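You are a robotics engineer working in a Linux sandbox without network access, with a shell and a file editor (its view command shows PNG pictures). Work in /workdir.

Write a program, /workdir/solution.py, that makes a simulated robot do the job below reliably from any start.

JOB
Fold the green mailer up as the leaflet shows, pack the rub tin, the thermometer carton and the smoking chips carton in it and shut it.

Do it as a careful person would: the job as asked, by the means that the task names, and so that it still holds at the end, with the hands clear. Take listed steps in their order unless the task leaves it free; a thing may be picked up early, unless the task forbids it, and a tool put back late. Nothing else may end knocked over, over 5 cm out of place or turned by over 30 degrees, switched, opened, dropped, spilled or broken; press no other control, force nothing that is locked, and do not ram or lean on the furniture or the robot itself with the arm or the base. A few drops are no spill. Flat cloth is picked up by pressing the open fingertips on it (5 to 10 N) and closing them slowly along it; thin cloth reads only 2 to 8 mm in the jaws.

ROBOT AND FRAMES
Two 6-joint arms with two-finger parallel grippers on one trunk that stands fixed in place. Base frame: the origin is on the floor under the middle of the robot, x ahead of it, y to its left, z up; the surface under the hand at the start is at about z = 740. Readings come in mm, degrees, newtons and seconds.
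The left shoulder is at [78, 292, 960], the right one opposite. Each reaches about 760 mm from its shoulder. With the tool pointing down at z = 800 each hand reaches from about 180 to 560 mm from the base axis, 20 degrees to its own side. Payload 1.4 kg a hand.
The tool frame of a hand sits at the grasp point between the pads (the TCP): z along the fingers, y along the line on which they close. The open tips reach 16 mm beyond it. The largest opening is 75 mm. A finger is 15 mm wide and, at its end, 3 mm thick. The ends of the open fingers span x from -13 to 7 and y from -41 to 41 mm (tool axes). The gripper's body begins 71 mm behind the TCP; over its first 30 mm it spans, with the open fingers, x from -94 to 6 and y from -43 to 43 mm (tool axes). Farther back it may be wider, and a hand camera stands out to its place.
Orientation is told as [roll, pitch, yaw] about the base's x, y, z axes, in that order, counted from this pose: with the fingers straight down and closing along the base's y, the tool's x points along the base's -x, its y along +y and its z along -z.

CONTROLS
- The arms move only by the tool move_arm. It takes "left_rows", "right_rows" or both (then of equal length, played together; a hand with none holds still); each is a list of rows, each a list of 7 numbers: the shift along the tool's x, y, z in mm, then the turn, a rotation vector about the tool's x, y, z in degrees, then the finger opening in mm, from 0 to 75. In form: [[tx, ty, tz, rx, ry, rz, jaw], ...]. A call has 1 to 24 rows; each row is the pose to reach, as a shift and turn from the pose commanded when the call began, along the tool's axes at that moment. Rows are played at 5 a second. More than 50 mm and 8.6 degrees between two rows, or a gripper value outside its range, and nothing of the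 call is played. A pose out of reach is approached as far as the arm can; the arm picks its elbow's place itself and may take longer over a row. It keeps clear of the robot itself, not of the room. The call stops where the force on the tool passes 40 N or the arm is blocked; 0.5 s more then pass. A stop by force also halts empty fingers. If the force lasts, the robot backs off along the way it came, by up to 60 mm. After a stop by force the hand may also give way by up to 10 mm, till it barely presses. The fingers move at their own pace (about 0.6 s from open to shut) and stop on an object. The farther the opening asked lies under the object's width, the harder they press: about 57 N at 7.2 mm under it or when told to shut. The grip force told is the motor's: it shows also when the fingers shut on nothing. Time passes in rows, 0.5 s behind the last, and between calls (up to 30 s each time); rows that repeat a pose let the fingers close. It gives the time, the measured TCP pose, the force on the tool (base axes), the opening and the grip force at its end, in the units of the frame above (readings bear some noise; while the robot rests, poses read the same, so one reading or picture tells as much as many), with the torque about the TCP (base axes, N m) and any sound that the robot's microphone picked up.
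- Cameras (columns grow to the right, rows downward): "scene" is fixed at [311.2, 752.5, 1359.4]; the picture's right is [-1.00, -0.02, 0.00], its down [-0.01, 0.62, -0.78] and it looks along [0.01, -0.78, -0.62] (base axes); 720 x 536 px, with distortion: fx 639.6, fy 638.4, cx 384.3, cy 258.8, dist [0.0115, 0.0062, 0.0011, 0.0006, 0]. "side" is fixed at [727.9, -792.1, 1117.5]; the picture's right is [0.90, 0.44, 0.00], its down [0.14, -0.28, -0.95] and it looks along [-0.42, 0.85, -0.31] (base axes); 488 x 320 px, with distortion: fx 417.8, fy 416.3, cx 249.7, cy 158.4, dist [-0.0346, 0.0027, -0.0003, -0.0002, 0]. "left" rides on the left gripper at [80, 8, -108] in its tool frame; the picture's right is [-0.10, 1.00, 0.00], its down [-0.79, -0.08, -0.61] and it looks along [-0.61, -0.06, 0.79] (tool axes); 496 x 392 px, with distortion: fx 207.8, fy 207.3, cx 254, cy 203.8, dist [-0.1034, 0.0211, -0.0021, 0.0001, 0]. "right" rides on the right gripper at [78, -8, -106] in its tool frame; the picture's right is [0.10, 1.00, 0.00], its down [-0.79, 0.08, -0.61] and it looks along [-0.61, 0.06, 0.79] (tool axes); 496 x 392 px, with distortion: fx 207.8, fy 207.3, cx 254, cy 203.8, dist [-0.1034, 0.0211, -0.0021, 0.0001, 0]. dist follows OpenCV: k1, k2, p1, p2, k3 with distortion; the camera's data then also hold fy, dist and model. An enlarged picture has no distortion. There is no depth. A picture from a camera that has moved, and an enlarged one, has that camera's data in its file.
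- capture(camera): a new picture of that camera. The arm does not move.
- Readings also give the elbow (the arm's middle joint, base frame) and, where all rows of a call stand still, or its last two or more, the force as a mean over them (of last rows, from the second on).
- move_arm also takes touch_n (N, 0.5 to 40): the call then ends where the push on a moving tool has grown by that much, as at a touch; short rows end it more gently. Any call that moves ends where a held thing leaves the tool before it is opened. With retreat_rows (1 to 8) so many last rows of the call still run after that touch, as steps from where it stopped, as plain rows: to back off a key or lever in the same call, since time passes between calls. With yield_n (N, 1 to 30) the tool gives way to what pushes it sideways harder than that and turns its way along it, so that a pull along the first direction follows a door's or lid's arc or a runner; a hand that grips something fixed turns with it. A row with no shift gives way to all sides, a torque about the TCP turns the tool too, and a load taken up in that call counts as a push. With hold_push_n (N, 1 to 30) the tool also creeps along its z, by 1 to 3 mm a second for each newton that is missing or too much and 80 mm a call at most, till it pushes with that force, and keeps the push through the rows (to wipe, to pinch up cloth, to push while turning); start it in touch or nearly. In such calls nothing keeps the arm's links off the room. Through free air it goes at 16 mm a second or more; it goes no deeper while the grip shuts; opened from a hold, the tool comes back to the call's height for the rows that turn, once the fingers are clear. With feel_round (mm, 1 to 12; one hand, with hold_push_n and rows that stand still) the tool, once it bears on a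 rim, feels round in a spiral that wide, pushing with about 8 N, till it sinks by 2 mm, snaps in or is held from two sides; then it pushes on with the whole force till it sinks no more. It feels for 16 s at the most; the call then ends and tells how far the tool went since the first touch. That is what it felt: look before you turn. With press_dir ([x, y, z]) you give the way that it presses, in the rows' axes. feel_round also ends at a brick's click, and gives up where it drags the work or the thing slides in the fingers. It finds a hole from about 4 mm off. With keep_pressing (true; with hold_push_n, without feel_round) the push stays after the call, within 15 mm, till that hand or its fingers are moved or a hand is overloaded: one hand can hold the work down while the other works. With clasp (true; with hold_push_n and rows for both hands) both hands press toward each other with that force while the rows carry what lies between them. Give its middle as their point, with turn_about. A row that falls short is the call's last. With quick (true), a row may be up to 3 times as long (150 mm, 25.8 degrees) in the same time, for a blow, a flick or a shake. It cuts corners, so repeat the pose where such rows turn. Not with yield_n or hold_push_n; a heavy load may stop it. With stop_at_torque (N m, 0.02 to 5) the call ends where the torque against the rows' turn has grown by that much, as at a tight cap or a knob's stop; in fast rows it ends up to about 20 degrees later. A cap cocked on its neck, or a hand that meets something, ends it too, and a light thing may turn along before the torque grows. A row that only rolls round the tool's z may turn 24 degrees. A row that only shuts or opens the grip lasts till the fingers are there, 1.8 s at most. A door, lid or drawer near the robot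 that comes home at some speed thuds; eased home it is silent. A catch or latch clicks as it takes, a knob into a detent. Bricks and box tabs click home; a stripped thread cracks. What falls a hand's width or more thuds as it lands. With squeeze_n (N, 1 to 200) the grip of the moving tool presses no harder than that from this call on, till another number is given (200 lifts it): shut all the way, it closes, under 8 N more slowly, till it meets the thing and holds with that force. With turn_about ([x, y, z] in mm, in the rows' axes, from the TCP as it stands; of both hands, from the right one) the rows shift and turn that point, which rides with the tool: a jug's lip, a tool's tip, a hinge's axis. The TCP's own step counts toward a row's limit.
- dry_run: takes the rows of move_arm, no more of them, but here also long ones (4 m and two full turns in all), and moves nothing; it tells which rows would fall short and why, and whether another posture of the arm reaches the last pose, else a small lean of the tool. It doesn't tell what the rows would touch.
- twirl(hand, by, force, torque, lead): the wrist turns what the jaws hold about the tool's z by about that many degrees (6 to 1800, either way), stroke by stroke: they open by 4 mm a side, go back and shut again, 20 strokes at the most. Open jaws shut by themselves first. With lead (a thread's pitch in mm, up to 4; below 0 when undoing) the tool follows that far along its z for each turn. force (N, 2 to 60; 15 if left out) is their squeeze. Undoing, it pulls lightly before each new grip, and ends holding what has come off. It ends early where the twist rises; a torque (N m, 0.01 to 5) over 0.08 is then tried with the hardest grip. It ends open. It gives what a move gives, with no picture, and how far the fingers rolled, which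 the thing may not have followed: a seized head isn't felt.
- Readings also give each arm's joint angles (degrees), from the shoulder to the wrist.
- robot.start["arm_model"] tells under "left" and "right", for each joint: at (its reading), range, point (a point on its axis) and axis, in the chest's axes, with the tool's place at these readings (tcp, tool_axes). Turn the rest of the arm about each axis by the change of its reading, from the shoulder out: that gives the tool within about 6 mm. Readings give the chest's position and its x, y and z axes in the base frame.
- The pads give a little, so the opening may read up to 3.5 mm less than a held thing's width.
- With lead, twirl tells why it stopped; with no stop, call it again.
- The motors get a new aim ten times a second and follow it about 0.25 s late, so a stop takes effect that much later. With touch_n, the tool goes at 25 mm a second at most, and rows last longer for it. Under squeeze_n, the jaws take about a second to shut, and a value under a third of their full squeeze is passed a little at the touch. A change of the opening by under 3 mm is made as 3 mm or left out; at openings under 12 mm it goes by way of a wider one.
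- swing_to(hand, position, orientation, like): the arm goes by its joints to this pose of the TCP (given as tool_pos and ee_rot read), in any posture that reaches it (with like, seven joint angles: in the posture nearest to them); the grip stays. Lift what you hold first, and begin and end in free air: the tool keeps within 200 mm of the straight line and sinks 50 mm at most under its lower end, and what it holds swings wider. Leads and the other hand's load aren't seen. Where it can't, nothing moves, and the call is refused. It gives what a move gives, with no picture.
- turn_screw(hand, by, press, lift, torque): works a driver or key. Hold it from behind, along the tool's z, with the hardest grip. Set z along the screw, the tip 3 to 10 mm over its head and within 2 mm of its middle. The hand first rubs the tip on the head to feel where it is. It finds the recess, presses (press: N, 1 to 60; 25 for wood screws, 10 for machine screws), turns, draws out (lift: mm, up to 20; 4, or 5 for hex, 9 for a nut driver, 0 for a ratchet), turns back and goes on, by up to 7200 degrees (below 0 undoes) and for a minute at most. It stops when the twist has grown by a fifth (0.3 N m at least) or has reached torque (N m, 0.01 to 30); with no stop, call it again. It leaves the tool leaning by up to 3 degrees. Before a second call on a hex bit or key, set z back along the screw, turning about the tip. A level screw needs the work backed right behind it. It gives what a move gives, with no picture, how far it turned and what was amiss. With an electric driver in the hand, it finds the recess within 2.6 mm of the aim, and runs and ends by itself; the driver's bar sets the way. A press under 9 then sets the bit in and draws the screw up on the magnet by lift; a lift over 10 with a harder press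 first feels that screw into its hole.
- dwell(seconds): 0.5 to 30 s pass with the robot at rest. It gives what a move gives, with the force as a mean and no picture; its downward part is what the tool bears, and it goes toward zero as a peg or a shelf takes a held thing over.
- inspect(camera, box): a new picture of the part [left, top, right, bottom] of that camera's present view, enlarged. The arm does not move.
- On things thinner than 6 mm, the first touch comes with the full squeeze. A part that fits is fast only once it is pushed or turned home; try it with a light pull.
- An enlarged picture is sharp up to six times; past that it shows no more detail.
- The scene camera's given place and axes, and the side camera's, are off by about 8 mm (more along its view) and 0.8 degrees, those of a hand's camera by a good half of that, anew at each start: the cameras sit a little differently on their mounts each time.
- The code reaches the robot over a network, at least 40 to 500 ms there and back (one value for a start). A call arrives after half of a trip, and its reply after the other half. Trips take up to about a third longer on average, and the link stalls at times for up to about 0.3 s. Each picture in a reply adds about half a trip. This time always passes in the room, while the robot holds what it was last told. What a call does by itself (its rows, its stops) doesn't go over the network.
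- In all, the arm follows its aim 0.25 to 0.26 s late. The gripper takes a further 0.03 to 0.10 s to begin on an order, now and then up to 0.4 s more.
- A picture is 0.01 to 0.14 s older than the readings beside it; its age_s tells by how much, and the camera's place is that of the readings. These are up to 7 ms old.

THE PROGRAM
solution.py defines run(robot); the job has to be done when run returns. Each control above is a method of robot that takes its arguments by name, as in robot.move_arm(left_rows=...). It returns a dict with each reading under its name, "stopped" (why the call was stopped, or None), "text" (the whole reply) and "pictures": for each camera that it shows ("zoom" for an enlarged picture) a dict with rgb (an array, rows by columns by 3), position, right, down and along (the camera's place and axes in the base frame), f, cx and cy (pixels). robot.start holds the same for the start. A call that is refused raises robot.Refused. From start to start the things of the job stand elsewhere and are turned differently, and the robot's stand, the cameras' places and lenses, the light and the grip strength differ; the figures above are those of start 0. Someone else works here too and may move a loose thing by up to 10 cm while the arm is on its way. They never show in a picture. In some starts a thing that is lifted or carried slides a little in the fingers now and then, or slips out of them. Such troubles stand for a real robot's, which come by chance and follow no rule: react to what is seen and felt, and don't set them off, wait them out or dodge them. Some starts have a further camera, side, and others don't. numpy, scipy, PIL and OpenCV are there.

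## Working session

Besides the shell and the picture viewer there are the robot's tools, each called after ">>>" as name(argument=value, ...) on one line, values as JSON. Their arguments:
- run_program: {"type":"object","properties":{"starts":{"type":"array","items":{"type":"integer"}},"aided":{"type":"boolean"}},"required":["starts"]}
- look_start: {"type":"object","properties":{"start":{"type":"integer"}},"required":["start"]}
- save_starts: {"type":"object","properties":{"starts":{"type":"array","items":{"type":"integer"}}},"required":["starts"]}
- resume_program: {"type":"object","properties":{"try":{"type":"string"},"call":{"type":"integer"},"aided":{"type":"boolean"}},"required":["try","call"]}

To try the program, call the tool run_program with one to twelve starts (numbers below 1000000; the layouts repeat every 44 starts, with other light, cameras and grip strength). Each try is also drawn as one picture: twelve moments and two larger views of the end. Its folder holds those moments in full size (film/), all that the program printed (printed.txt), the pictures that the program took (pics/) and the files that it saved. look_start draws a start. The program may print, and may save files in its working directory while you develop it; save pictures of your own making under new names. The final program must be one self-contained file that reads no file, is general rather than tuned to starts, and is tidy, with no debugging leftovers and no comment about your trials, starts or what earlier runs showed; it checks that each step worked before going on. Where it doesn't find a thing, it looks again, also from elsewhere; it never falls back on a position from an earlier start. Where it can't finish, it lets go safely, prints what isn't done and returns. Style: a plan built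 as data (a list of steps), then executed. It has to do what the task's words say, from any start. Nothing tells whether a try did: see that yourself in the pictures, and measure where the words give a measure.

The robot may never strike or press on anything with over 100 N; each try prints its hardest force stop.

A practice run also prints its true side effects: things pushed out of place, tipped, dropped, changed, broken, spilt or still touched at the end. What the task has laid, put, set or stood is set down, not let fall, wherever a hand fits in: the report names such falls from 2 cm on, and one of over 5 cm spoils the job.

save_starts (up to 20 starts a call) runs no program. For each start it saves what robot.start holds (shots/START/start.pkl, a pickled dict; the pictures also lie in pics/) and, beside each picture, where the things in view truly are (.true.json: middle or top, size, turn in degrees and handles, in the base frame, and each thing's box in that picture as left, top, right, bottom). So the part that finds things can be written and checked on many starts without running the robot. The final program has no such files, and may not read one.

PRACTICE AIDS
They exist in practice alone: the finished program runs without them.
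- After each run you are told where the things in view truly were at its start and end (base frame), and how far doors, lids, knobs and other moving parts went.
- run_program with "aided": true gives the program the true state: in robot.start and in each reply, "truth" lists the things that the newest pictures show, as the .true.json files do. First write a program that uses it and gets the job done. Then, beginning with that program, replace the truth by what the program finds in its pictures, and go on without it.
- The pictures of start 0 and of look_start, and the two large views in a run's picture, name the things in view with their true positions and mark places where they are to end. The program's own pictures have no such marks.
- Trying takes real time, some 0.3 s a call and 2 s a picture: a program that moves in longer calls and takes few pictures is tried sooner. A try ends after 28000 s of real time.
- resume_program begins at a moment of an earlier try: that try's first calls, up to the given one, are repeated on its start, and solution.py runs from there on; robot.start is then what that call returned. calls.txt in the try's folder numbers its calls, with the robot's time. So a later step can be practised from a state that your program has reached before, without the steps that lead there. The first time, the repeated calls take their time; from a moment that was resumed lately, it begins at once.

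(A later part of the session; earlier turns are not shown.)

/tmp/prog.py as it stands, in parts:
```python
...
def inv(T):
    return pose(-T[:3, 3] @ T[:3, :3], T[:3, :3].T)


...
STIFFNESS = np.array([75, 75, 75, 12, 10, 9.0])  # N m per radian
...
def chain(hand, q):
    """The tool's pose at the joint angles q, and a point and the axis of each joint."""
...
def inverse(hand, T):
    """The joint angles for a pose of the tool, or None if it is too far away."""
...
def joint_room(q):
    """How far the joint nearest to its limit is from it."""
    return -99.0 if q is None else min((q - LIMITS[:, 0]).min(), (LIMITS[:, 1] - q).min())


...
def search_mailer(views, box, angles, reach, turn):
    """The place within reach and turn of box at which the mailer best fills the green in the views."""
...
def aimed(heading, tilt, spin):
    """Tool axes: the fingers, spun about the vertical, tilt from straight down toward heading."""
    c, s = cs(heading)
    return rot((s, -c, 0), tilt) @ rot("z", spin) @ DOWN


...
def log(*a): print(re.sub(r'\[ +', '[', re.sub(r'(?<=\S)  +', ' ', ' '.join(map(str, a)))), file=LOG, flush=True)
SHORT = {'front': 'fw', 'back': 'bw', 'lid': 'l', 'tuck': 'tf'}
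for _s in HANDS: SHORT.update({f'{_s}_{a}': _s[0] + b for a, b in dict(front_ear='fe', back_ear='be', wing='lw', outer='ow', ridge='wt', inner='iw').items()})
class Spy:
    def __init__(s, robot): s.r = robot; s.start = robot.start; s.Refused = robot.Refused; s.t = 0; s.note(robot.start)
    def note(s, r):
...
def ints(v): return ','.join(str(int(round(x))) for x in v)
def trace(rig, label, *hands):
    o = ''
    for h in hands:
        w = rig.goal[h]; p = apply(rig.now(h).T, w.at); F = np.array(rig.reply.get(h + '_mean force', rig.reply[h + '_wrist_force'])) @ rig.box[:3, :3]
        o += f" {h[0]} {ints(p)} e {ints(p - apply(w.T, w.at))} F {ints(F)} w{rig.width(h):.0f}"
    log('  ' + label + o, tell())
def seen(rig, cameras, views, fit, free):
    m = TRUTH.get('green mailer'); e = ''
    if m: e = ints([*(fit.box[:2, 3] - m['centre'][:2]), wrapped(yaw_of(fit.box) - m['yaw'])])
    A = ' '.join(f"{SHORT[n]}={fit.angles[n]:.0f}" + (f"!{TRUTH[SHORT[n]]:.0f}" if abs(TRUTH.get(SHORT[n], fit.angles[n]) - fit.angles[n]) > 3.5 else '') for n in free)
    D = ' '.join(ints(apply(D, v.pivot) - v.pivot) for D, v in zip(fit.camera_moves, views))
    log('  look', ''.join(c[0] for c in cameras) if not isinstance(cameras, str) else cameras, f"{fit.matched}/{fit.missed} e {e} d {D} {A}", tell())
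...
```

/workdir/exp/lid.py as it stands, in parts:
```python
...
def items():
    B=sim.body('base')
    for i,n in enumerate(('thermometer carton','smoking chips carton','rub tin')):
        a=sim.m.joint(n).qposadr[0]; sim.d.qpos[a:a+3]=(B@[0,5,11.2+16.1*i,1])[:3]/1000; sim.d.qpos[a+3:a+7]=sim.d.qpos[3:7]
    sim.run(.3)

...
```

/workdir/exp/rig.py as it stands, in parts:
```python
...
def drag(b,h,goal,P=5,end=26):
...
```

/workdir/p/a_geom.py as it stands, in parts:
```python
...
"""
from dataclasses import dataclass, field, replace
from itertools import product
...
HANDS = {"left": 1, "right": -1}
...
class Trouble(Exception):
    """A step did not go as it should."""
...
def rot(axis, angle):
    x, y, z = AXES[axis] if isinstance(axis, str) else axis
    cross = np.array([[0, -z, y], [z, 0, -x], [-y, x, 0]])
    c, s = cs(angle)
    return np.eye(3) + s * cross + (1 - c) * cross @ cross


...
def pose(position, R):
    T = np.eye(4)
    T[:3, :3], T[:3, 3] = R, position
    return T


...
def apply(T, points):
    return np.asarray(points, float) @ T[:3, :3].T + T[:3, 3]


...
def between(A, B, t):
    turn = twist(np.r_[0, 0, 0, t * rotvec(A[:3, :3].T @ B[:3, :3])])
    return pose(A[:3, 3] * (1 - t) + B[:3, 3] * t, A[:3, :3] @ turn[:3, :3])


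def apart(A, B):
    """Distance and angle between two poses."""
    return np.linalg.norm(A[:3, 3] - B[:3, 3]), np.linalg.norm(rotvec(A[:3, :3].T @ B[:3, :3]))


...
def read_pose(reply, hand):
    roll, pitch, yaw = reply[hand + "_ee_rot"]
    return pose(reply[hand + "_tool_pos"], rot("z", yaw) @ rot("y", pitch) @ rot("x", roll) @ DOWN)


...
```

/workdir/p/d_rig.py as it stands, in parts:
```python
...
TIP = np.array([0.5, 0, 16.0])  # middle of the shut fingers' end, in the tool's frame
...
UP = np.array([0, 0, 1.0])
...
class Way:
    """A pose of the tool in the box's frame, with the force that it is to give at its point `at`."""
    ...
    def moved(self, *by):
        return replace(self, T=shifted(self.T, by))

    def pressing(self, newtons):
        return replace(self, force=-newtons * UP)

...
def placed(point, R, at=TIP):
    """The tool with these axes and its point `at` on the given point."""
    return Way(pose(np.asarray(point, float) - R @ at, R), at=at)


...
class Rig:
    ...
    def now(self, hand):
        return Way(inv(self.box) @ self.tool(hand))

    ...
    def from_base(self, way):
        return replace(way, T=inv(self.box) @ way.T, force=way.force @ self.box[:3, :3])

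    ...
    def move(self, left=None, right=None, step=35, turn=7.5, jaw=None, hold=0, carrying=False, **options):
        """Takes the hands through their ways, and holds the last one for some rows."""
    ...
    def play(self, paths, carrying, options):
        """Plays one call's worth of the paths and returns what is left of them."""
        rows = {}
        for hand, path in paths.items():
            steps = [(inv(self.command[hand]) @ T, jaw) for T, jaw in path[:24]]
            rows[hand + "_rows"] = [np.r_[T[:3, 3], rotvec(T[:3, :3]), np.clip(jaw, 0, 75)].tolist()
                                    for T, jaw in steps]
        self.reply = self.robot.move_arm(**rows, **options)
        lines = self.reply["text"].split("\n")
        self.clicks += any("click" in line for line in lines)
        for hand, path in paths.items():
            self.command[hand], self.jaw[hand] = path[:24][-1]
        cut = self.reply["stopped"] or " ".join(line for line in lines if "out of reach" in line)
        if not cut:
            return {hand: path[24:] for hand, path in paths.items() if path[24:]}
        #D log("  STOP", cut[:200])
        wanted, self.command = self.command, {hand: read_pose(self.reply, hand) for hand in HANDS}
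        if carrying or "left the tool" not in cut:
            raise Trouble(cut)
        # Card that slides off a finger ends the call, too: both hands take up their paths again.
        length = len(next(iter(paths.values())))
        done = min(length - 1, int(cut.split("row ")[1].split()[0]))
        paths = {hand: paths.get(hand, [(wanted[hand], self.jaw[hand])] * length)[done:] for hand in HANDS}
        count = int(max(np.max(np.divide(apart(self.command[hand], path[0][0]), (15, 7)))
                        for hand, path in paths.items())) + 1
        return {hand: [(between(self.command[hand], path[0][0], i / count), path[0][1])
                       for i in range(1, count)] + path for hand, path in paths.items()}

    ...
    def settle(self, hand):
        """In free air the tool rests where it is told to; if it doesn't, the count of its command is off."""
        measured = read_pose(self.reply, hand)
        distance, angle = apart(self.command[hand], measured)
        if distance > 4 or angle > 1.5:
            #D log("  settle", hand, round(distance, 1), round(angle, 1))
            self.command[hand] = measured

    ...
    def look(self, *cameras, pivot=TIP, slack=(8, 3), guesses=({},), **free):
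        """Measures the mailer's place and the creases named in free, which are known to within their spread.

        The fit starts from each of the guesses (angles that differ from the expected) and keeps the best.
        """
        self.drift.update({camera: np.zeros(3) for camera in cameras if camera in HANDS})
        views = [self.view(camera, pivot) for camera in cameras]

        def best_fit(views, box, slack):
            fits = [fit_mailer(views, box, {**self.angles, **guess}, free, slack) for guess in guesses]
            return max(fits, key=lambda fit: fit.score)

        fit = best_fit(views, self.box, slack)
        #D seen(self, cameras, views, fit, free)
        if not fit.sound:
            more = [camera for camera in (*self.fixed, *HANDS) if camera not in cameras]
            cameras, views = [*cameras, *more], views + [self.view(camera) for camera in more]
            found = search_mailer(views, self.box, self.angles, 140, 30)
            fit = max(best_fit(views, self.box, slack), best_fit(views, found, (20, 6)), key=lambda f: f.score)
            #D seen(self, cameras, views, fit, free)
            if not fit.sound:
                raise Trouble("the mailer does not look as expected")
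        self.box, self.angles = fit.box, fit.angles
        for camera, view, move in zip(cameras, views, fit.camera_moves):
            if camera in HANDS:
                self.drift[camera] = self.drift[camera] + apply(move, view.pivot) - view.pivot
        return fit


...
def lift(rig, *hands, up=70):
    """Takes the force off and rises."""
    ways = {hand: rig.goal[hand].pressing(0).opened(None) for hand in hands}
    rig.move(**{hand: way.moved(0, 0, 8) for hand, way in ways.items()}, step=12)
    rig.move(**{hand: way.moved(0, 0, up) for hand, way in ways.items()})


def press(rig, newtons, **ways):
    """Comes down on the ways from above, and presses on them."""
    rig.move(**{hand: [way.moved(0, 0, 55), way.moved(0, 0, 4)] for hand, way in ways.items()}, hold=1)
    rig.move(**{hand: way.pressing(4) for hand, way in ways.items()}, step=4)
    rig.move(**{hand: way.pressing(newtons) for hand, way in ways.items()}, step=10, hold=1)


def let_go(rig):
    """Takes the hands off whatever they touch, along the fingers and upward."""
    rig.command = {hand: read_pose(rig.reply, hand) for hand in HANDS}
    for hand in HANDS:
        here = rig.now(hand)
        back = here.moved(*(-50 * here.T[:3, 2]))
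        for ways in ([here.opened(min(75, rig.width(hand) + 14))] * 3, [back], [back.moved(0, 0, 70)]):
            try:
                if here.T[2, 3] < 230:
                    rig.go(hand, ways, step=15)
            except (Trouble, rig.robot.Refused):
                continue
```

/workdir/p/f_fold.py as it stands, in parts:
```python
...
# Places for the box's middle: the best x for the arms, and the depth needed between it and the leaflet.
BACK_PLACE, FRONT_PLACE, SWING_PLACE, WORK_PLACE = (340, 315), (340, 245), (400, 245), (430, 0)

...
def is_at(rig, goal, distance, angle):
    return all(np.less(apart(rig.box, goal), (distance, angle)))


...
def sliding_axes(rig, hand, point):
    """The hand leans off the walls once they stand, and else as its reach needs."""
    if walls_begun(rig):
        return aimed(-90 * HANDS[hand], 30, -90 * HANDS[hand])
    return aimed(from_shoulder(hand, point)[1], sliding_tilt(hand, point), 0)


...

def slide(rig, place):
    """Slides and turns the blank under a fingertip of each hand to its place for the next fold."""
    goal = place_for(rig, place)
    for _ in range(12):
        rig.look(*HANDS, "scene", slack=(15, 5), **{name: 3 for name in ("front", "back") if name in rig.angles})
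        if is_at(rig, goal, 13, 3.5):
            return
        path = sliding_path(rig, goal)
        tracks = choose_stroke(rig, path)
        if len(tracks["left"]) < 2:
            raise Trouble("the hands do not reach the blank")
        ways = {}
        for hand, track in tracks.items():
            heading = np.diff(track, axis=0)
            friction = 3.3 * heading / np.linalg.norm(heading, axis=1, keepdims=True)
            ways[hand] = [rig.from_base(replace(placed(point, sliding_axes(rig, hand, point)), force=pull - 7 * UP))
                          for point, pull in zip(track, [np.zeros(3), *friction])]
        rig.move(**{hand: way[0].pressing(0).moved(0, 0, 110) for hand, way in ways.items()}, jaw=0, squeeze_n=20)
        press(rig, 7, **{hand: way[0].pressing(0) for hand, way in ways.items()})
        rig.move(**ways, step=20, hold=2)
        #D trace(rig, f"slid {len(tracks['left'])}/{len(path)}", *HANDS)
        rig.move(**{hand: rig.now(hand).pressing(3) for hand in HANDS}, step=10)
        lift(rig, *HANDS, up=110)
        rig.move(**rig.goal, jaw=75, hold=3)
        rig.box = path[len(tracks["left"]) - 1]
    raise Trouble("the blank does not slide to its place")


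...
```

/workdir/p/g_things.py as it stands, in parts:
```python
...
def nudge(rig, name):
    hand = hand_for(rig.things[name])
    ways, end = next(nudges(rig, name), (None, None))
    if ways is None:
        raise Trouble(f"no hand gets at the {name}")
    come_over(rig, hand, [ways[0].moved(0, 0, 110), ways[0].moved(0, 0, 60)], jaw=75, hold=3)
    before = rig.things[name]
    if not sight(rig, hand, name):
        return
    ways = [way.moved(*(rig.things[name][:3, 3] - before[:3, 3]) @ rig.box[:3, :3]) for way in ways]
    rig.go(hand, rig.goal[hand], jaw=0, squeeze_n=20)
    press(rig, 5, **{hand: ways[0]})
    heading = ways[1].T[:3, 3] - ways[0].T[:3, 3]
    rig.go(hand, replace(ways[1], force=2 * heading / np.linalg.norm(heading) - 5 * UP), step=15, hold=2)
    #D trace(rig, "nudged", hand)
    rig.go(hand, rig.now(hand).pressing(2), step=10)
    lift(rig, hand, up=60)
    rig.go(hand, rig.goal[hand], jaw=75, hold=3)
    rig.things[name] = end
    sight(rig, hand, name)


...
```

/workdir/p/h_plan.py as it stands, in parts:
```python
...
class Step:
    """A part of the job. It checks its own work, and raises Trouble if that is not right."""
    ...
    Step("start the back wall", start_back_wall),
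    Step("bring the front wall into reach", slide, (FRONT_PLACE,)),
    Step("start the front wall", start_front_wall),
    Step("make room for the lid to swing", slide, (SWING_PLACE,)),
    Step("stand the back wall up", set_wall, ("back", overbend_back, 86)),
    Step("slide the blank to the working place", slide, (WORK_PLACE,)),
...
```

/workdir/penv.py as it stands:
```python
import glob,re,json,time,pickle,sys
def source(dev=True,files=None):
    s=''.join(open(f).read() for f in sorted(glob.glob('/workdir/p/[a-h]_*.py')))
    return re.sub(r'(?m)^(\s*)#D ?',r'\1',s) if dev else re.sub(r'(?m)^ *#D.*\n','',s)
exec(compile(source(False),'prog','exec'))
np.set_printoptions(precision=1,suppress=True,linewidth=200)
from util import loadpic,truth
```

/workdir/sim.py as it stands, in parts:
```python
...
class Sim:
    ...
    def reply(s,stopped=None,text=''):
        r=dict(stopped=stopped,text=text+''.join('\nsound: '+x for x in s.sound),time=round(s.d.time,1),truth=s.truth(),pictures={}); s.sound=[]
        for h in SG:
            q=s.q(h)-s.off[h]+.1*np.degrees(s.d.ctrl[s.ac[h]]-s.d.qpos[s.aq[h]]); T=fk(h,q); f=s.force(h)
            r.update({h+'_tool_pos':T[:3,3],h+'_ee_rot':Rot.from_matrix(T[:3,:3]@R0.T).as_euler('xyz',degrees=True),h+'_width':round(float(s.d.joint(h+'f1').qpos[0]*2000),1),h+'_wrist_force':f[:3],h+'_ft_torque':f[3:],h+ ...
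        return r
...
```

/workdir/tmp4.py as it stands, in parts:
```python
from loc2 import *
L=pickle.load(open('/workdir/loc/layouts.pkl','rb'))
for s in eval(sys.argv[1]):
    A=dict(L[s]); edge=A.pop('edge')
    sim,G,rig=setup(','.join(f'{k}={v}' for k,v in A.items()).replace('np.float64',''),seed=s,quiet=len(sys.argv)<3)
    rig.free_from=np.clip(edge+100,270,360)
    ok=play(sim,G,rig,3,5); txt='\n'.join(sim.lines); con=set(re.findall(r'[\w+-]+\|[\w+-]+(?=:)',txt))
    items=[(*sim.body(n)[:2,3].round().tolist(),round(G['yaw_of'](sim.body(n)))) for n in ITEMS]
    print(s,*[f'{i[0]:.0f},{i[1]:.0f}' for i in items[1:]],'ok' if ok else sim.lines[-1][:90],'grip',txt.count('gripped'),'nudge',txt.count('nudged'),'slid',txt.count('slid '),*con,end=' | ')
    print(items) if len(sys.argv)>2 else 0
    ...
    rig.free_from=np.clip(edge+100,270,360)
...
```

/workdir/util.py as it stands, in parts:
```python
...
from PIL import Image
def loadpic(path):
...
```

```bash
cd /workdir
python3 - <<'E'
def edit(f):
    global s,F; F=f; s=open(f).read()
def save(): open(F,'w').write(s)
def rep(a,b,new):
    global s
    i=s.index(a); j=s.index(b,i); s=s[:i]+new+s[j:]
def sub(a,b):
    global s
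    assert a in s,a; s=s.replace(a,b)
edit('p/d_rig.py')
rep('        cut = self.reply["stopped"]','        # Card that','''        cut = self.reply["stopped"]
        short = [line for line in lines if "out of reach" in line]
        #D if cut or short: log("  STOP", (cut or short[0])[:200])
        if not cut:
            if any(float(mm) > 8 for line in short for mm in re.findall(r"short by ([\\d.]+) mm", line)):
                raise Trouble(short[0])
            return {hand: path[24:] for hand, path in paths.items() if path[24:]}
        wanted, self.command = self.command, {hand: read_pose(self.reply, hand) for hand in HANDS}
        if carrying or "left the tool" not in cut:
            raise Trouble(cut)
''')
sub("if distance > 4 or angle > 1.5:","if distance > 9 or angle > 2.5:")
sub('''    rig.command = {hand: read_pose(rig.reply, hand) for hand in HANDS}
    for hand in HANDS:
        here''','''    for hand in HANDS:
        here''')
rep('            found = search_mailer(views, self.box','        self.box, self.angles = fit.box','''            fit = best_fit(views, self.box, slack)
            for reach, turn in ((140, 30), (280, 180)):
                found = best_fit(views, search_mailer(views, self.box, self.angles, reach, turn), (20, 6))
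                fit = max(fit, found, key=lambda f: f.score)
                #D seen(self, cameras, views, fit, free)
                if fit.sound:
                    break
            else:
                raise Trouble("the mailer does not look as expected")
''')
rep('def let_go','def let_go','''def drag(rig, newtons, **ways):
    """Presses the fingertips on their first ways and pulls them through the others; tells where they got to.

    A fingertip that is held back digs in, so the pull is raised until it keeps up.
    """
    tips = {hand: np.array([apply(way.T, TIP) for way in path]) for hand, path in ways.items()}
    pull, last = dict.fromkeys(ways, 0.85 * newtons), len(next(iter(ways.values()))) - 1
    press(rig, newtons, **{hand: path[0] for hand, path in ways.items()})
    index, stuck = 1, 0
    while index <= last and stuck < 6:
        steps = {hand: tips[hand][index] - tips[hand][index - 1] for hand in ways}
        heading = {hand: step / max(5, np.linalg.norm(step)) for hand, step in steps.items()}
        rig.move(**{hand: replace(path[index], force=pull[hand] * heading[hand] - newtons * UP)
                    for hand, path in ways.items()}, step=20, hold=1)
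        lag = {hand: (tips[hand][index] - apply(rig.now(hand).T, TIP)) @ heading[hand] for hand in ways}
        for hand in ways:
            pull[hand] = np.clip(pull[hand] + np.clip(0.1 * lag[hand], -1, 1.3), 1, 2 * newtons)
        index, stuck = (index + 1, 0) if max(lag.values()) < (11 if index < last else 4) else (index, stuck + 1)
        #D if stuck > 2 or index > last: trace(rig, f"drag {index}/{last} {stuck} {ints(pull.values())}", *ways)
    ends = {hand: rig.now(hand) for hand in ways}
    rig.move(**{hand: way.pressing(3) for hand, way in ends.items()}, step=10)
    return {hand: apply(rig.box @ way.T, TIP) for hand, way in ends.items()}


''')
save()
edit('p/a_geom.py'); sub("from dataclasses","import re\nfrom dataclasses"); save()
edit('p/f_fold.py')
sub("BACK_PLACE, FRONT_PLACE, SWING_PLACE, WORK_PLACE = (340, 315), (340, 245), (400, 245), (430, 0)","BACK_PLACE, FRONT_PLACE, WORK_PLACE = (376, 315), (382, 240), (430, 0)")
rep('        ways = {}\n        for hand, track','        rig.move(**rig.goal, jaw=75','''        ways = {hand: [rig.from_base(placed(point, sliding_axes(rig, hand, point))) for point in track]
                for hand, track in tracks.items()}
        rig.move(**{hand: way[0].moved(0, 0, 110) for hand, way in ways.items()}, jaw=0, squeeze_n=20)
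        ends = drag(rig, 6, **ways)
        lift(rig, *HANDS, up=110)
''')
sub('''        rig.box = path[len(tracks["left"]) - 1]
''','''        rig.box = carried_along([tracks[hand][0] for hand in HANDS], [ends[hand] for hand in HANDS]) @ rig.box
''')
rep('def slide(rig','def slide(rig','''def carried_along(before, after):
    """The motion on the table that takes a pair of points to another."""
    (x0, y0, _), (x1, y1, _) = before[1] - before[0], after[1] - after[0]
    R = rot("z", np.degrees(np.arctan2(y1, x1) - np.arctan2(y0, x0)))
    return pose((np.mean(after, 0) - R @ np.mean(before, 0)) * [1, 1, 0], R)


''')
sub("is_at(rig, goal, 13, 3.5)","is_at(rig, goal, 11, 3.5)")
save()
edit('p/g_things.py')
rep('    press(rig, 5, **{hand: ways[0]})','    lift(rig, hand, up=60)','''    count = int(apart(ways[0].T, ways[1].T)[0] / 14) + 2
    drag(rig, 5, **{hand: [Way(between(ways[0].T, ways[1].T, t)) for t in np.linspace(0, 1, count)]})
''')
save()
edit('p/h_plan.py'); sub('''    Step("make room for the lid to swing", slide, (SWING_PLACE,)),
''',''); sub("bring the front wall into reach","slide the blank on"); save()
E
cat > ed.py <<'E'
# exec(open('/workdir/ed.py').read()) ; edit(f); sub(a,b); rep(a,b,new); save()
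def edit(f):
    global s,F; F='/workdir/'+f; s=open(F).read()
def save(): open(F,'w').write(s)
def rep(a,b,new):
    global s
    i=s.index(a); j=s.index(b,i); s=s[:i]+new+s[j:]
def sub(a,b):
    global s
    assert a in s,a; s=s.replace(a,b)
E
sed -i 's/17,19/16,18/' tmp4.py; grep -n "^def __init__\|P=dict\|{\*\*" sim.py | cut -c1-300 | head -3; sed -n 53,55p sim.py | cut -c1-300
```

```text
54:        s.P=P=dict(dict(rho=340,mu=.45,mut=.42,muf=1.2,fric=.5,Mp=1.3,range={'wt':(-30,100),'iw':(-30,100)}),**P); s.m=m=mujoco.MjModel.from_xml_string(xml(P)); s.d=mujoco.MjData(m)
    def __init__(s,off=None,**P):
        s.P=P=dict(dict(rho=340,mu=.45,mut=.42,muf=1.2,fric=.5,Mp=1.3,range={'wt':(-30,100),'iw':(-30,100)}),**P); s.m=m=mujoco.MjModel.from_xml_string(xml(P)); s.d=mujoco.MjData(m)
        s.H=list(PANELS)[1:]; j=[m.joint(n).id for n in s.H]; s.j=np.array(j); s.qa=m.jnt_qposadr[j]; s.da=m.jnt_dofadr[j]
```

```bash
cd /workdir && (python3 loc2.py "x=471,y=-160,yaw=88,free=760" 4 4 mut=.65 seed=1 > loc/a.txt &); python3 loc2.py "x=312,y=0,yaw=-90,free=620,bw=52" 7 8 mut=.65 seed=1 | cut -c1-170; sleep 12; cut -c1-170 loc/a.txt
```

```text
## 7 slide the blank on t=1 {x=312 yaw=-90 bw=52}
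  drag 6/5 0 2,2 l -214,74,6 e -5,6,1 F -1,-4,8 w0 r 217,73,6 e 5,6,1 F 1,-4,8 w0 {x=348 bw=49}
  drag 4/3 0 4,4 l -215,63,7 e -5,29,2 F 0,-3,3 w0 r 215,58,7 e 5,29,2 F 0,-2,3 w0 {x=381}
## 8 start the front wall t=30 {}
  pinch 24 r 107,-45,-2 e -1,1,-8 F 0,-1,29 w70 {fw=25} <Rtip+|table:16>
  pinch 36 r 106,-41,-4 e -2,5,-10 F 1,-2,29 w69 {fw=37}
## 9 stand the back wall up t=65 {fw=13}
END {x=381 yaw=-89 fw=13 bw=49}
real 8 sim 65
```

```bash
cd /workdir && sleep 20; cut -c1-170 loc/a.txt
```

```text
## 4 bring the blank before the robot t=1 {x=471 y=-160 yaw=88}
  drag 23/28 3 8,4 l 226,-51,4 e 16,6,-1 F 6,11,10 w0 r -56,123,4 e 0,0,-1 F -3,-5,5 w0 {x=386 y=-128 yaw=35} <Ltip+|table:33>
  drag 29/28 0 4,4 l 182,-99,6 e -2,-5,1 F 4,4,5 w0 r -6,164,4 e 0,-1,-1 F -3,-4,5 w0 {x=369 y=-106 yaw=28} <Ltip+|table:11>
  drag 28/27 0 5,4 l 188,36,6 e 0,0,1 F -2,7,7 w0 r -69,2,4 e 3,0,-1 F 2,-5,5 w0 {y=-71 yaw=-44}
  drag 13/12 0 5,3 l 14,255,6 e 0,-1,1 F -7,-2,7 w0 r -36,-78,4 e 1,4,-1 F 4,-2,5 w0 {x=382 y=-25 yaw=-81}
  drag 4/3 0 5,4 l -103,192,6 e -1,1,1 F -2,-5,7 w0 r 62,-106,4 e -1,1,-1 F 5,1,6 w0 {x=380 y=-8 yaw=-88}
## 5 clear the room for folding t=114 {}
END {x=380 y=-8 yaw=-88}
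real 41 sim 114
```

```bash
cd /workdir && cat > tmp1.py <<'E'
exec(open('penv.py').read())
def K(T,h='left'):
    q=inverse(h,T); p=apply(T,TIP); J=np.array([np.cross(a,p-o) for o,a in chain(h,q)[1]]).T
    return np.linalg.inv(J@np.diag(1/STIFFNESS/1000)@J.T),joint_room(q)
for p in ([320,210],[420,210],[380,100],[470,100],[560,100]):
    o=[]
    for lean in ((0,0,0),(-90,30,-90),(-115,33,-90),(-135,38,-90),(180,15,0),(-20,25,0)):
        T=placed([*p,745],aimed(*lean)).T
        if inverse('left',T) is None: o.append('-'); continue
        k,r=K(T); o.append(f"k{k[0,0]:.2f} r{-k[2,0]/k[0,0]:.1f} j{r:.0f}")
    print(p,*o,sep=' | ')
E
python3 tmp1.py
```

```text
[320, 210] | k0.12 r0.3 j52 | k0.15 r1.5 j37 | k0.12 r0.0 j32 | k0.15 r-0.6 j30 | k0.15 r-0.5 j41 | k0.38 r2.0 j24
[420, 210] | k0.13 r0.4 j47 | k0.15 r1.0 j35 | k0.13 r0.2 j30 | k0.15 r-0.2 j12 | k0.15 r-0.2 j22 | k0.28 r1.4 j48
[380, 100] | k0.14 r0.3 j46 | k0.16 r1.1 j56 | k0.13 r0.3 j49 | k0.15 r-0.2 j25 | k0.16 r-0.2 j25 | k0.27 r1.3 j49
[470, 100] | k0.14 r0.3 j29 | k0.16 r0.9 j51 | k0.14 r0.3 j29 | - | - | k0.25 r1.1 j72
[560, 100] | - | k0.17 r0.6 j35 | - | - | - | k0.24 r0.8 j61
```

```bash
cd /workdir && wc -l p/*.py && cat p/d_rig.py
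```

```text
  164 p/a_geom.py
  106 p/b_model.py
  329 p/c_vision.py
  312 p/d_rig.py
   95 p/e_setup.py
  506 p/f_fold.py
  199 p/g_lid.py
  280 p/g_things.py
   61 p/h_plan.py
   64 p/z_dev.py
 2116 total
# ---------------------------------------------------------------- moving and looking

TIP = np.array([0.5, 0, 16.0])  # middle of the shut fingers' end, in the tool's frame
HEEL = np.array([6.5, 0, 16.0])  # its corner on the camera's side
UP = np.array([0, 0, 1.0])


@dataclass
class Way:
    """A pose of the tool in the box's frame, with the force that it is to give at its point `at`."""
    T: np.ndarray
    force: np.ndarray = field(default_factory=lambda: np.zeros(3))
    at: np.ndarray = field(default_factory=TIP.copy)
    jaw: Optional[float] = None

    def moved(self, *by):
        return replace(self, T=shifted(self.T, by))

    def pressing(self, newtons):
        return replace(self, force=-newtons * UP)

    def opened(self, jaw):
        return replace(self, jaw=jaw)


def placed(point, R, at=TIP):
    """The tool with these axes and its point `at` on the given point."""
    return Way(pose(np.asarray(point, float) - R @ at, R), at=at)


def aimed(heading, tilt, spin):
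    """Tool axes: the fingers, spun about the vertical, tilt from straight down toward heading."""
    c, s = cs(heading)
    return rot((s, -c, 0), tilt) @ rot("z", spin) @ DOWN


def leaning(to_x, to_y, spin):
    """Tool axes: the fingers, spun about the vertical, lean toward +X and then toward +Y."""
    return rot("x", to_y) @ rot("y", -to_x) @ rot("z", spin) @ DOWN


def for_hand(hand, ways):
    """Ways written for the right hand, as this hand takes them."""
    if isinstance(ways, list):
        return [for_hand(hand, way) for way in ways]
    if hand == "right":
        return ways
    box, tool = np.diag([-1.0, 1, 1]), np.diag([1.0, -1, 1])
    return Way(pose(box @ ways.T[:3, 3], box @ ways.T[:3, :3] @ tool), box @ ways.force, tool @ ways.at, ways.jaw)


class Rig:
    """The robot, with what is known about its errors, the mailer and the things."""

    def __init__(self, robot):
        self.robot, self.reply = robot, robot.start
        pictures = robot.start["pictures"]
        self.sag = {hand: USUAL_SAG for hand in HANDS}
        self.mount = {hand: inv(read_pose(self.reply, hand)) @ told_pose(pictures[hand]) for hand in HANDS}
        self.drift = {hand: np.zeros(3) for hand in HANDS}
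        self.fixed = {name: told_pose(p) for name, p in pictures.items() if name not in HANDS}
        self.fixed_slack = {name: (12, 1) for name in self.fixed}
        self.command = {hand: read_pose(self.reply, hand) for hand in HANDS}
        self.jaw = {hand: 75.0 for hand in HANDS}
        self.goal = {}
        self.box = on_table(400, 0, -90)
        self.angles = {}
        self.things = {}  # name: pose in the base frame
        self.packed, self.carried = [], None
        self.free_from = None  # the x from which on the table bears a thing
        self.free_to = None  # the x up to which the table is clear of the leaflet
        self.clicks = 0

    def tool(self, hand):
        """The tool's true pose in the base frame, as well as it is known."""
        return shifted(forward(hand, read_joints(self.reply, hand) + self.sag[hand]), self.drift[hand])

    def now(self, hand):
        return Way(inv(self.box) @ self.tool(hand))

    def width(self, hand):
        return self.reply[hand + "_width"]

    def from_base(self, way):
        return replace(way, T=inv(self.box) @ way.T, force=way.force @ self.box[:3, :3])

    def joints_for(self, hand, way):
        """The joint command for a way. The joints are soft, so a force is asked for by overshooting."""
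        T = shifted(self.box @ way.T, -self.drift[hand])
        q = inverse(hand, T)
        if q is None:
            return None
        point, force = apply(T, way.at), self.box[:3, :3] @ way.force
        torques = [np.cross(axis, point - origin) @ force / 1000 for origin, axis in chain(hand, q)[1]]
        return q + np.degrees(torques / STIFFNESS) - self.sag[hand]

    def rows_for(self, hand, ways, step, turn, jaw):
        start, opening, rows = self.command[hand], self.jaw[hand] if jaw is None else jaw, []
        for way in ways:
            q = self.joints_for(hand, way)
            if joint_room(q) < 1:
                raise Trouble(f"the {hand} arm does not reach {np.round((self.box @ way.T)[:3, 3])}")
            end, last_opening = forward(hand, q), opening if way.jaw is None else way.jaw
            distance, angle = apart(start, end)
            change = q - inverse(hand, start)
            long_way = abs(change[5]) > 110  # then the shortest turn may lead through the wrist's stop
            count = int(max(distance / step, (np.abs(change).sum() if long_way else angle) / turn,
                            np.abs(change).max() / 10)) + 1
            for t in np.linspace(0, 1, count + 1)[1:]:
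                T = between(start, end, t)
                if long_way:
                    T = pose(T[:3, 3], forward(hand, q - (1 - t) * change)[:3, :3])
                rows.append((T, opening + (last_opening - opening) * t))
            start, opening = end, last_opening
        self.goal[hand] = ways[-1]
        return rows

    def move(self, left=None, right=None, step=35, turn=7.5, jaw=None, hold=0, carrying=False, **options):
        """Takes the hands through their ways, and holds the last one for some rows."""
        paths = {hand: self.rows_for(hand, ways if isinstance(ways, list) else [ways], step, turn, jaw)
                 for hand, ways in (("left", left), ("right", right)) if ways is not None}
        length = max(map(len, paths.values())) + hold
        paths = {hand: rows + rows[-1:] * (length - len(rows)) for hand, rows in paths.items()}
        while paths:
            paths = self.play(paths, carrying, options)

    def play(self, paths, carrying, options):
        """Plays one call's worth of the paths and returns what is left of them."""
        rows = {}
        for hand, path in paths.items():
            steps = [(inv(self.command[hand]) @ T, jaw) for T, jaw in path[:24]]
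            rows[hand + "_rows"] = [np.r_[T[:3, 3], rotvec(T[:3, :3]), np.clip(jaw, 0, 75)].tolist()
                                    for T, jaw in steps]
        self.reply = self.robot.move_arm(**rows, **options)
        lines = self.reply["text"].split("\n")
        self.clicks += any("click" in line for line in lines)
        for hand, path in paths.items():
            self.command[hand], self.jaw[hand] = path[:24][-1]
        cut = self.reply["stopped"]
        short = [line for line in lines if "out of reach" in line]
        #D if cut or short: log("  STOP", (cut or short[0])[:200])
        if not cut:
            if any(float(mm) > 8 for line in short for mm in re.findall(r"short by ([\d.]+) mm", line)):
                raise Trouble(short[0])
            return {hand: path[24:] for hand, path in paths.items() if path[24:]}
        wanted, self.command = self.command, {hand: read_pose(self.reply, hand) for hand in HANDS}
        if carrying or "left the tool" not in cut:
            raise Trouble(cut)
        # Card that slides off a finger ends the call, too: both hands take up their paths again.
        length = len(next(iter(paths.values())))
        done = min(length - 1, int(cut.split("row ")[1].split()[0]))
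        paths = {hand: paths.get(hand, [(wanted[hand], self.jaw[hand])] * length)[done:] for hand in HANDS}
        count = int(max(np.max(np.divide(apart(self.command[hand], path[0][0]), (15, 7)))
                        for hand, path in paths.items())) + 1
        return {hand: [(between(self.command[hand], path[0][0], i / count), path[0][1])
                       for i in range(1, count)] + path for hand, path in paths.items()}

    def go(self, hand, ways, **options):
        self.move(**{hand: ways}, **options)

    def as_right(self, hand, ways, **options):
        self.go(hand, for_hand(hand, ways), **options)

    def both(self, ways, **options):
        self.move(left=for_hand("left", ways), right=ways, **options)

    def exactly(self, hand, way, axes=(1, 1, 1)):
        """Goes to a way in free air, and takes out what the joints' friction leaves of it."""
        extra = np.zeros(3)
        for gain in (1, 0.7, 0.7, 0):
            self.go(hand, way.moved(*extra), hold=2)
            error = (apply(self.now(hand).T, way.at) - apply(way.T, way.at)) * axes
            if np.linalg.norm(error) < 1:
                break
            extra = np.clip(extra - gain * error, [-12, -12, -5], 12)

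    def settle(self, hand):
        """In free air the tool rests where it is told to; if it doesn't, the count of its command is off."""
        measured = read_pose(self.reply, hand)
        distance, angle = apart(self.command[hand], measured)
        if distance > 9 or angle > 2.5:
            #D log("  settle", hand, round(distance, 1), round(angle, 1))
            self.command[hand] = measured

    def wait(self, seconds):
        self.reply = self.robot.dwell(seconds=seconds)

    def view(self, camera, pivot=TIP):
        reply = self.robot.capture(camera=camera)
        picture = reply["pictures"][camera]
        if camera not in HANDS:
            return View(picture, self.fixed[camera], self.fixed_slack[camera], self.box[:3, 3], False)
        self.reply = {**self.reply, **reply}
        T = self.tool(camera)
        return View(picture, T @ self.mount[camera], (2.5, 0.8), apply(T, pivot), True)

    def look(self, *cameras, pivot=TIP, slack=(8, 3), guesses=({},), **free):
        """Measures the mailer's place and the creases named in free, which are known to within their spread.

        The fit starts from each of the guesses (angles that differ from the expected) and keeps the best.
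        """
        self.drift.update({camera: np.zeros(3) for camera in cameras if camera in HANDS})
        views = [self.view(camera, pivot) for camera in cameras]

        def best_fit(views, box, slack):
            fits = [fit_mailer(views, box, {**self.angles, **guess}, free, slack) for guess in guesses]
            return max(fits, key=lambda fit: fit.score)

        fit = best_fit(views, self.box, slack)
        #D seen(self, cameras, views, fit, free)
        if not fit.sound:
            more = [camera for camera in (*self.fixed, *HANDS) if camera not in cameras]
            cameras, views = [*cameras, *more], views + [self.view(camera) for camera in more]
            fit = best_fit(views, self.box, slack)
            for reach, turn in ((140, 30), (280, 180)):
                found = best_fit(views, search_mailer(views, self.box, self.angles, reach, turn), (20, 6))
                fit = max(fit, found, key=lambda f: f.score)
                #D seen(self, cameras, views, fit, free)
                if fit.sound:
                    break
            else:
                raise Trouble("the mailer does not look as expected")
        self.box, self.angles = fit.box, fit.angles
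        for camera, view, move in zip(cameras, views, fit.camera_moves):
            if camera in HANDS:
                self.drift[camera] = self.drift[camera] + apply(move, view.pivot) - view.pivot
        return fit


def from_shoulder(hand, point):
    """Distance and heading from the arm's first joint to a point of the base frame."""
    x, y = point[0] - 60, point[1] - 300 * HANDS[hand]
    return np.hypot(x, y), np.degrees(np.arctan2(y, x))


def reaching(rig, hand, point, tilt=0.0, turn=0.0, spin=0.0):
    """A way to a point of the base frame, tilted away from the shoulder as far as the reach needs."""
    heading = from_shoulder(hand, point)[1]
    for more in range(0, 45, 3):
        way = rig.from_base(placed(point, aimed(heading + turn * (1 - more / 60), tilt + more, heading + spin)))
        if joint_room(rig.joints_for(hand, way)) > 6:
            break
    return way


def park(rig, *hands):
    """Beside the box, where the hands are out of each other's way and their cameras see it."""
    way = placed([185, -40, 150], leaning(-15, 0, 160), HEEL)
    rig.move(**{hand: for_hand(hand, way) for hand in hands}, hold=4)
    for hand in hands:
        rig.settle(hand)


def raise_hands(rig, *hands, tilt=0):
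    """High over the table's sides, from where the cameras overlook it."""
    rig.move(**{hand: rig.from_base(placed([320 + 2 * tilt, 230 * HANDS[hand], TABLE + 250], aimed(0, tilt, 0)))
                for hand in hands}, hold=4, step=45)
    for hand in hands:
        rig.settle(hand)


def lift(rig, *hands, up=70):
    """Takes the force off and rises."""
    ways = {hand: rig.goal[hand].pressing(0).opened(None) for hand in hands}
    rig.move(**{hand: way.moved(0, 0, 8) for hand, way in ways.items()}, step=12)
    rig.move(**{hand: way.moved(0, 0, up) for hand, way in ways.items()})


def press(rig, newtons, **ways):
    """Comes down on the ways from above, and presses on them."""
    rig.move(**{hand: [way.moved(0, 0, 55), way.moved(0, 0, 4)] for hand, way in ways.items()}, hold=1)
    rig.move(**{hand: way.pressing(4) for hand, way in ways.items()}, step=4)
    rig.move(**{hand: way.pressing(newtons) for hand, way in ways.items()}, step=10, hold=1)


def drag(rig, newtons, **ways):
    """Presses the fingertips on their first ways and pulls them through the others; tells where they got to.

    A fingertip that is held back digs in, so the pull is raised until it keeps up.
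    """
    tips = {hand: np.array([apply(way.T, TIP) for way in path]) for hand, path in ways.items()}
    pull, last = dict.fromkeys(ways, 0.85 * newtons), len(next(iter(ways.values()))) - 1
    press(rig, newtons, **{hand: path[0] for hand, path in ways.items()})
    index, stuck = 1, 0
    while index <= last and stuck < 6:
        steps = {hand: tips[hand][index] - tips[hand][index - 1] for hand in ways}
        heading = {hand: step / max(5, np.linalg.norm(step)) for hand, step in steps.items()}
        rig.move(**{hand: replace(path[index], force=pull[hand] * heading[hand] - newtons * UP)
                    for hand, path in ways.items()}, step=20, hold=1)
        lag = {hand: (tips[hand][index] - apply(rig.now(hand).T, TIP)) @ heading[hand] for hand in ways}
        for hand in ways:
            pull[hand] = np.clip(pull[hand] + np.clip(0.1 * lag[hand], -1, 1.3), 1, 2 * newtons)
        index, stuck = (index + 1, 0) if max(lag.values()) < (11 if index < last else 4) else (index, stuck + 1)
        #D if stuck > 2 or index > last: trace(rig, f"drag {index}/{last} {stuck} {ints(pull.values())}", *ways)
    ends = {hand: rig.now(hand) for hand in ways}
    rig.move(**{hand: way.pressing(3) for hand, way in ends.items()}, step=10)
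    return {hand: apply(rig.box @ way.T, TIP) for hand, way in ends.items()}


def let_go(rig):
    """Takes the hands off whatever they touch, along the fingers and upward."""
    for hand in HANDS:
        here = rig.now(hand)
        back = here.moved(*(-50 * here.T[:3, 2]))
        for ways in ([here.opened(min(75, rig.width(hand) + 14))] * 3, [back], [back.moved(0, 0, 70)]):
            try:
                if here.T[2, 3] < 230:
                    rig.go(hand, ways, step=15)
            except (Trouble, rig.robot.Refused):
                continue
```

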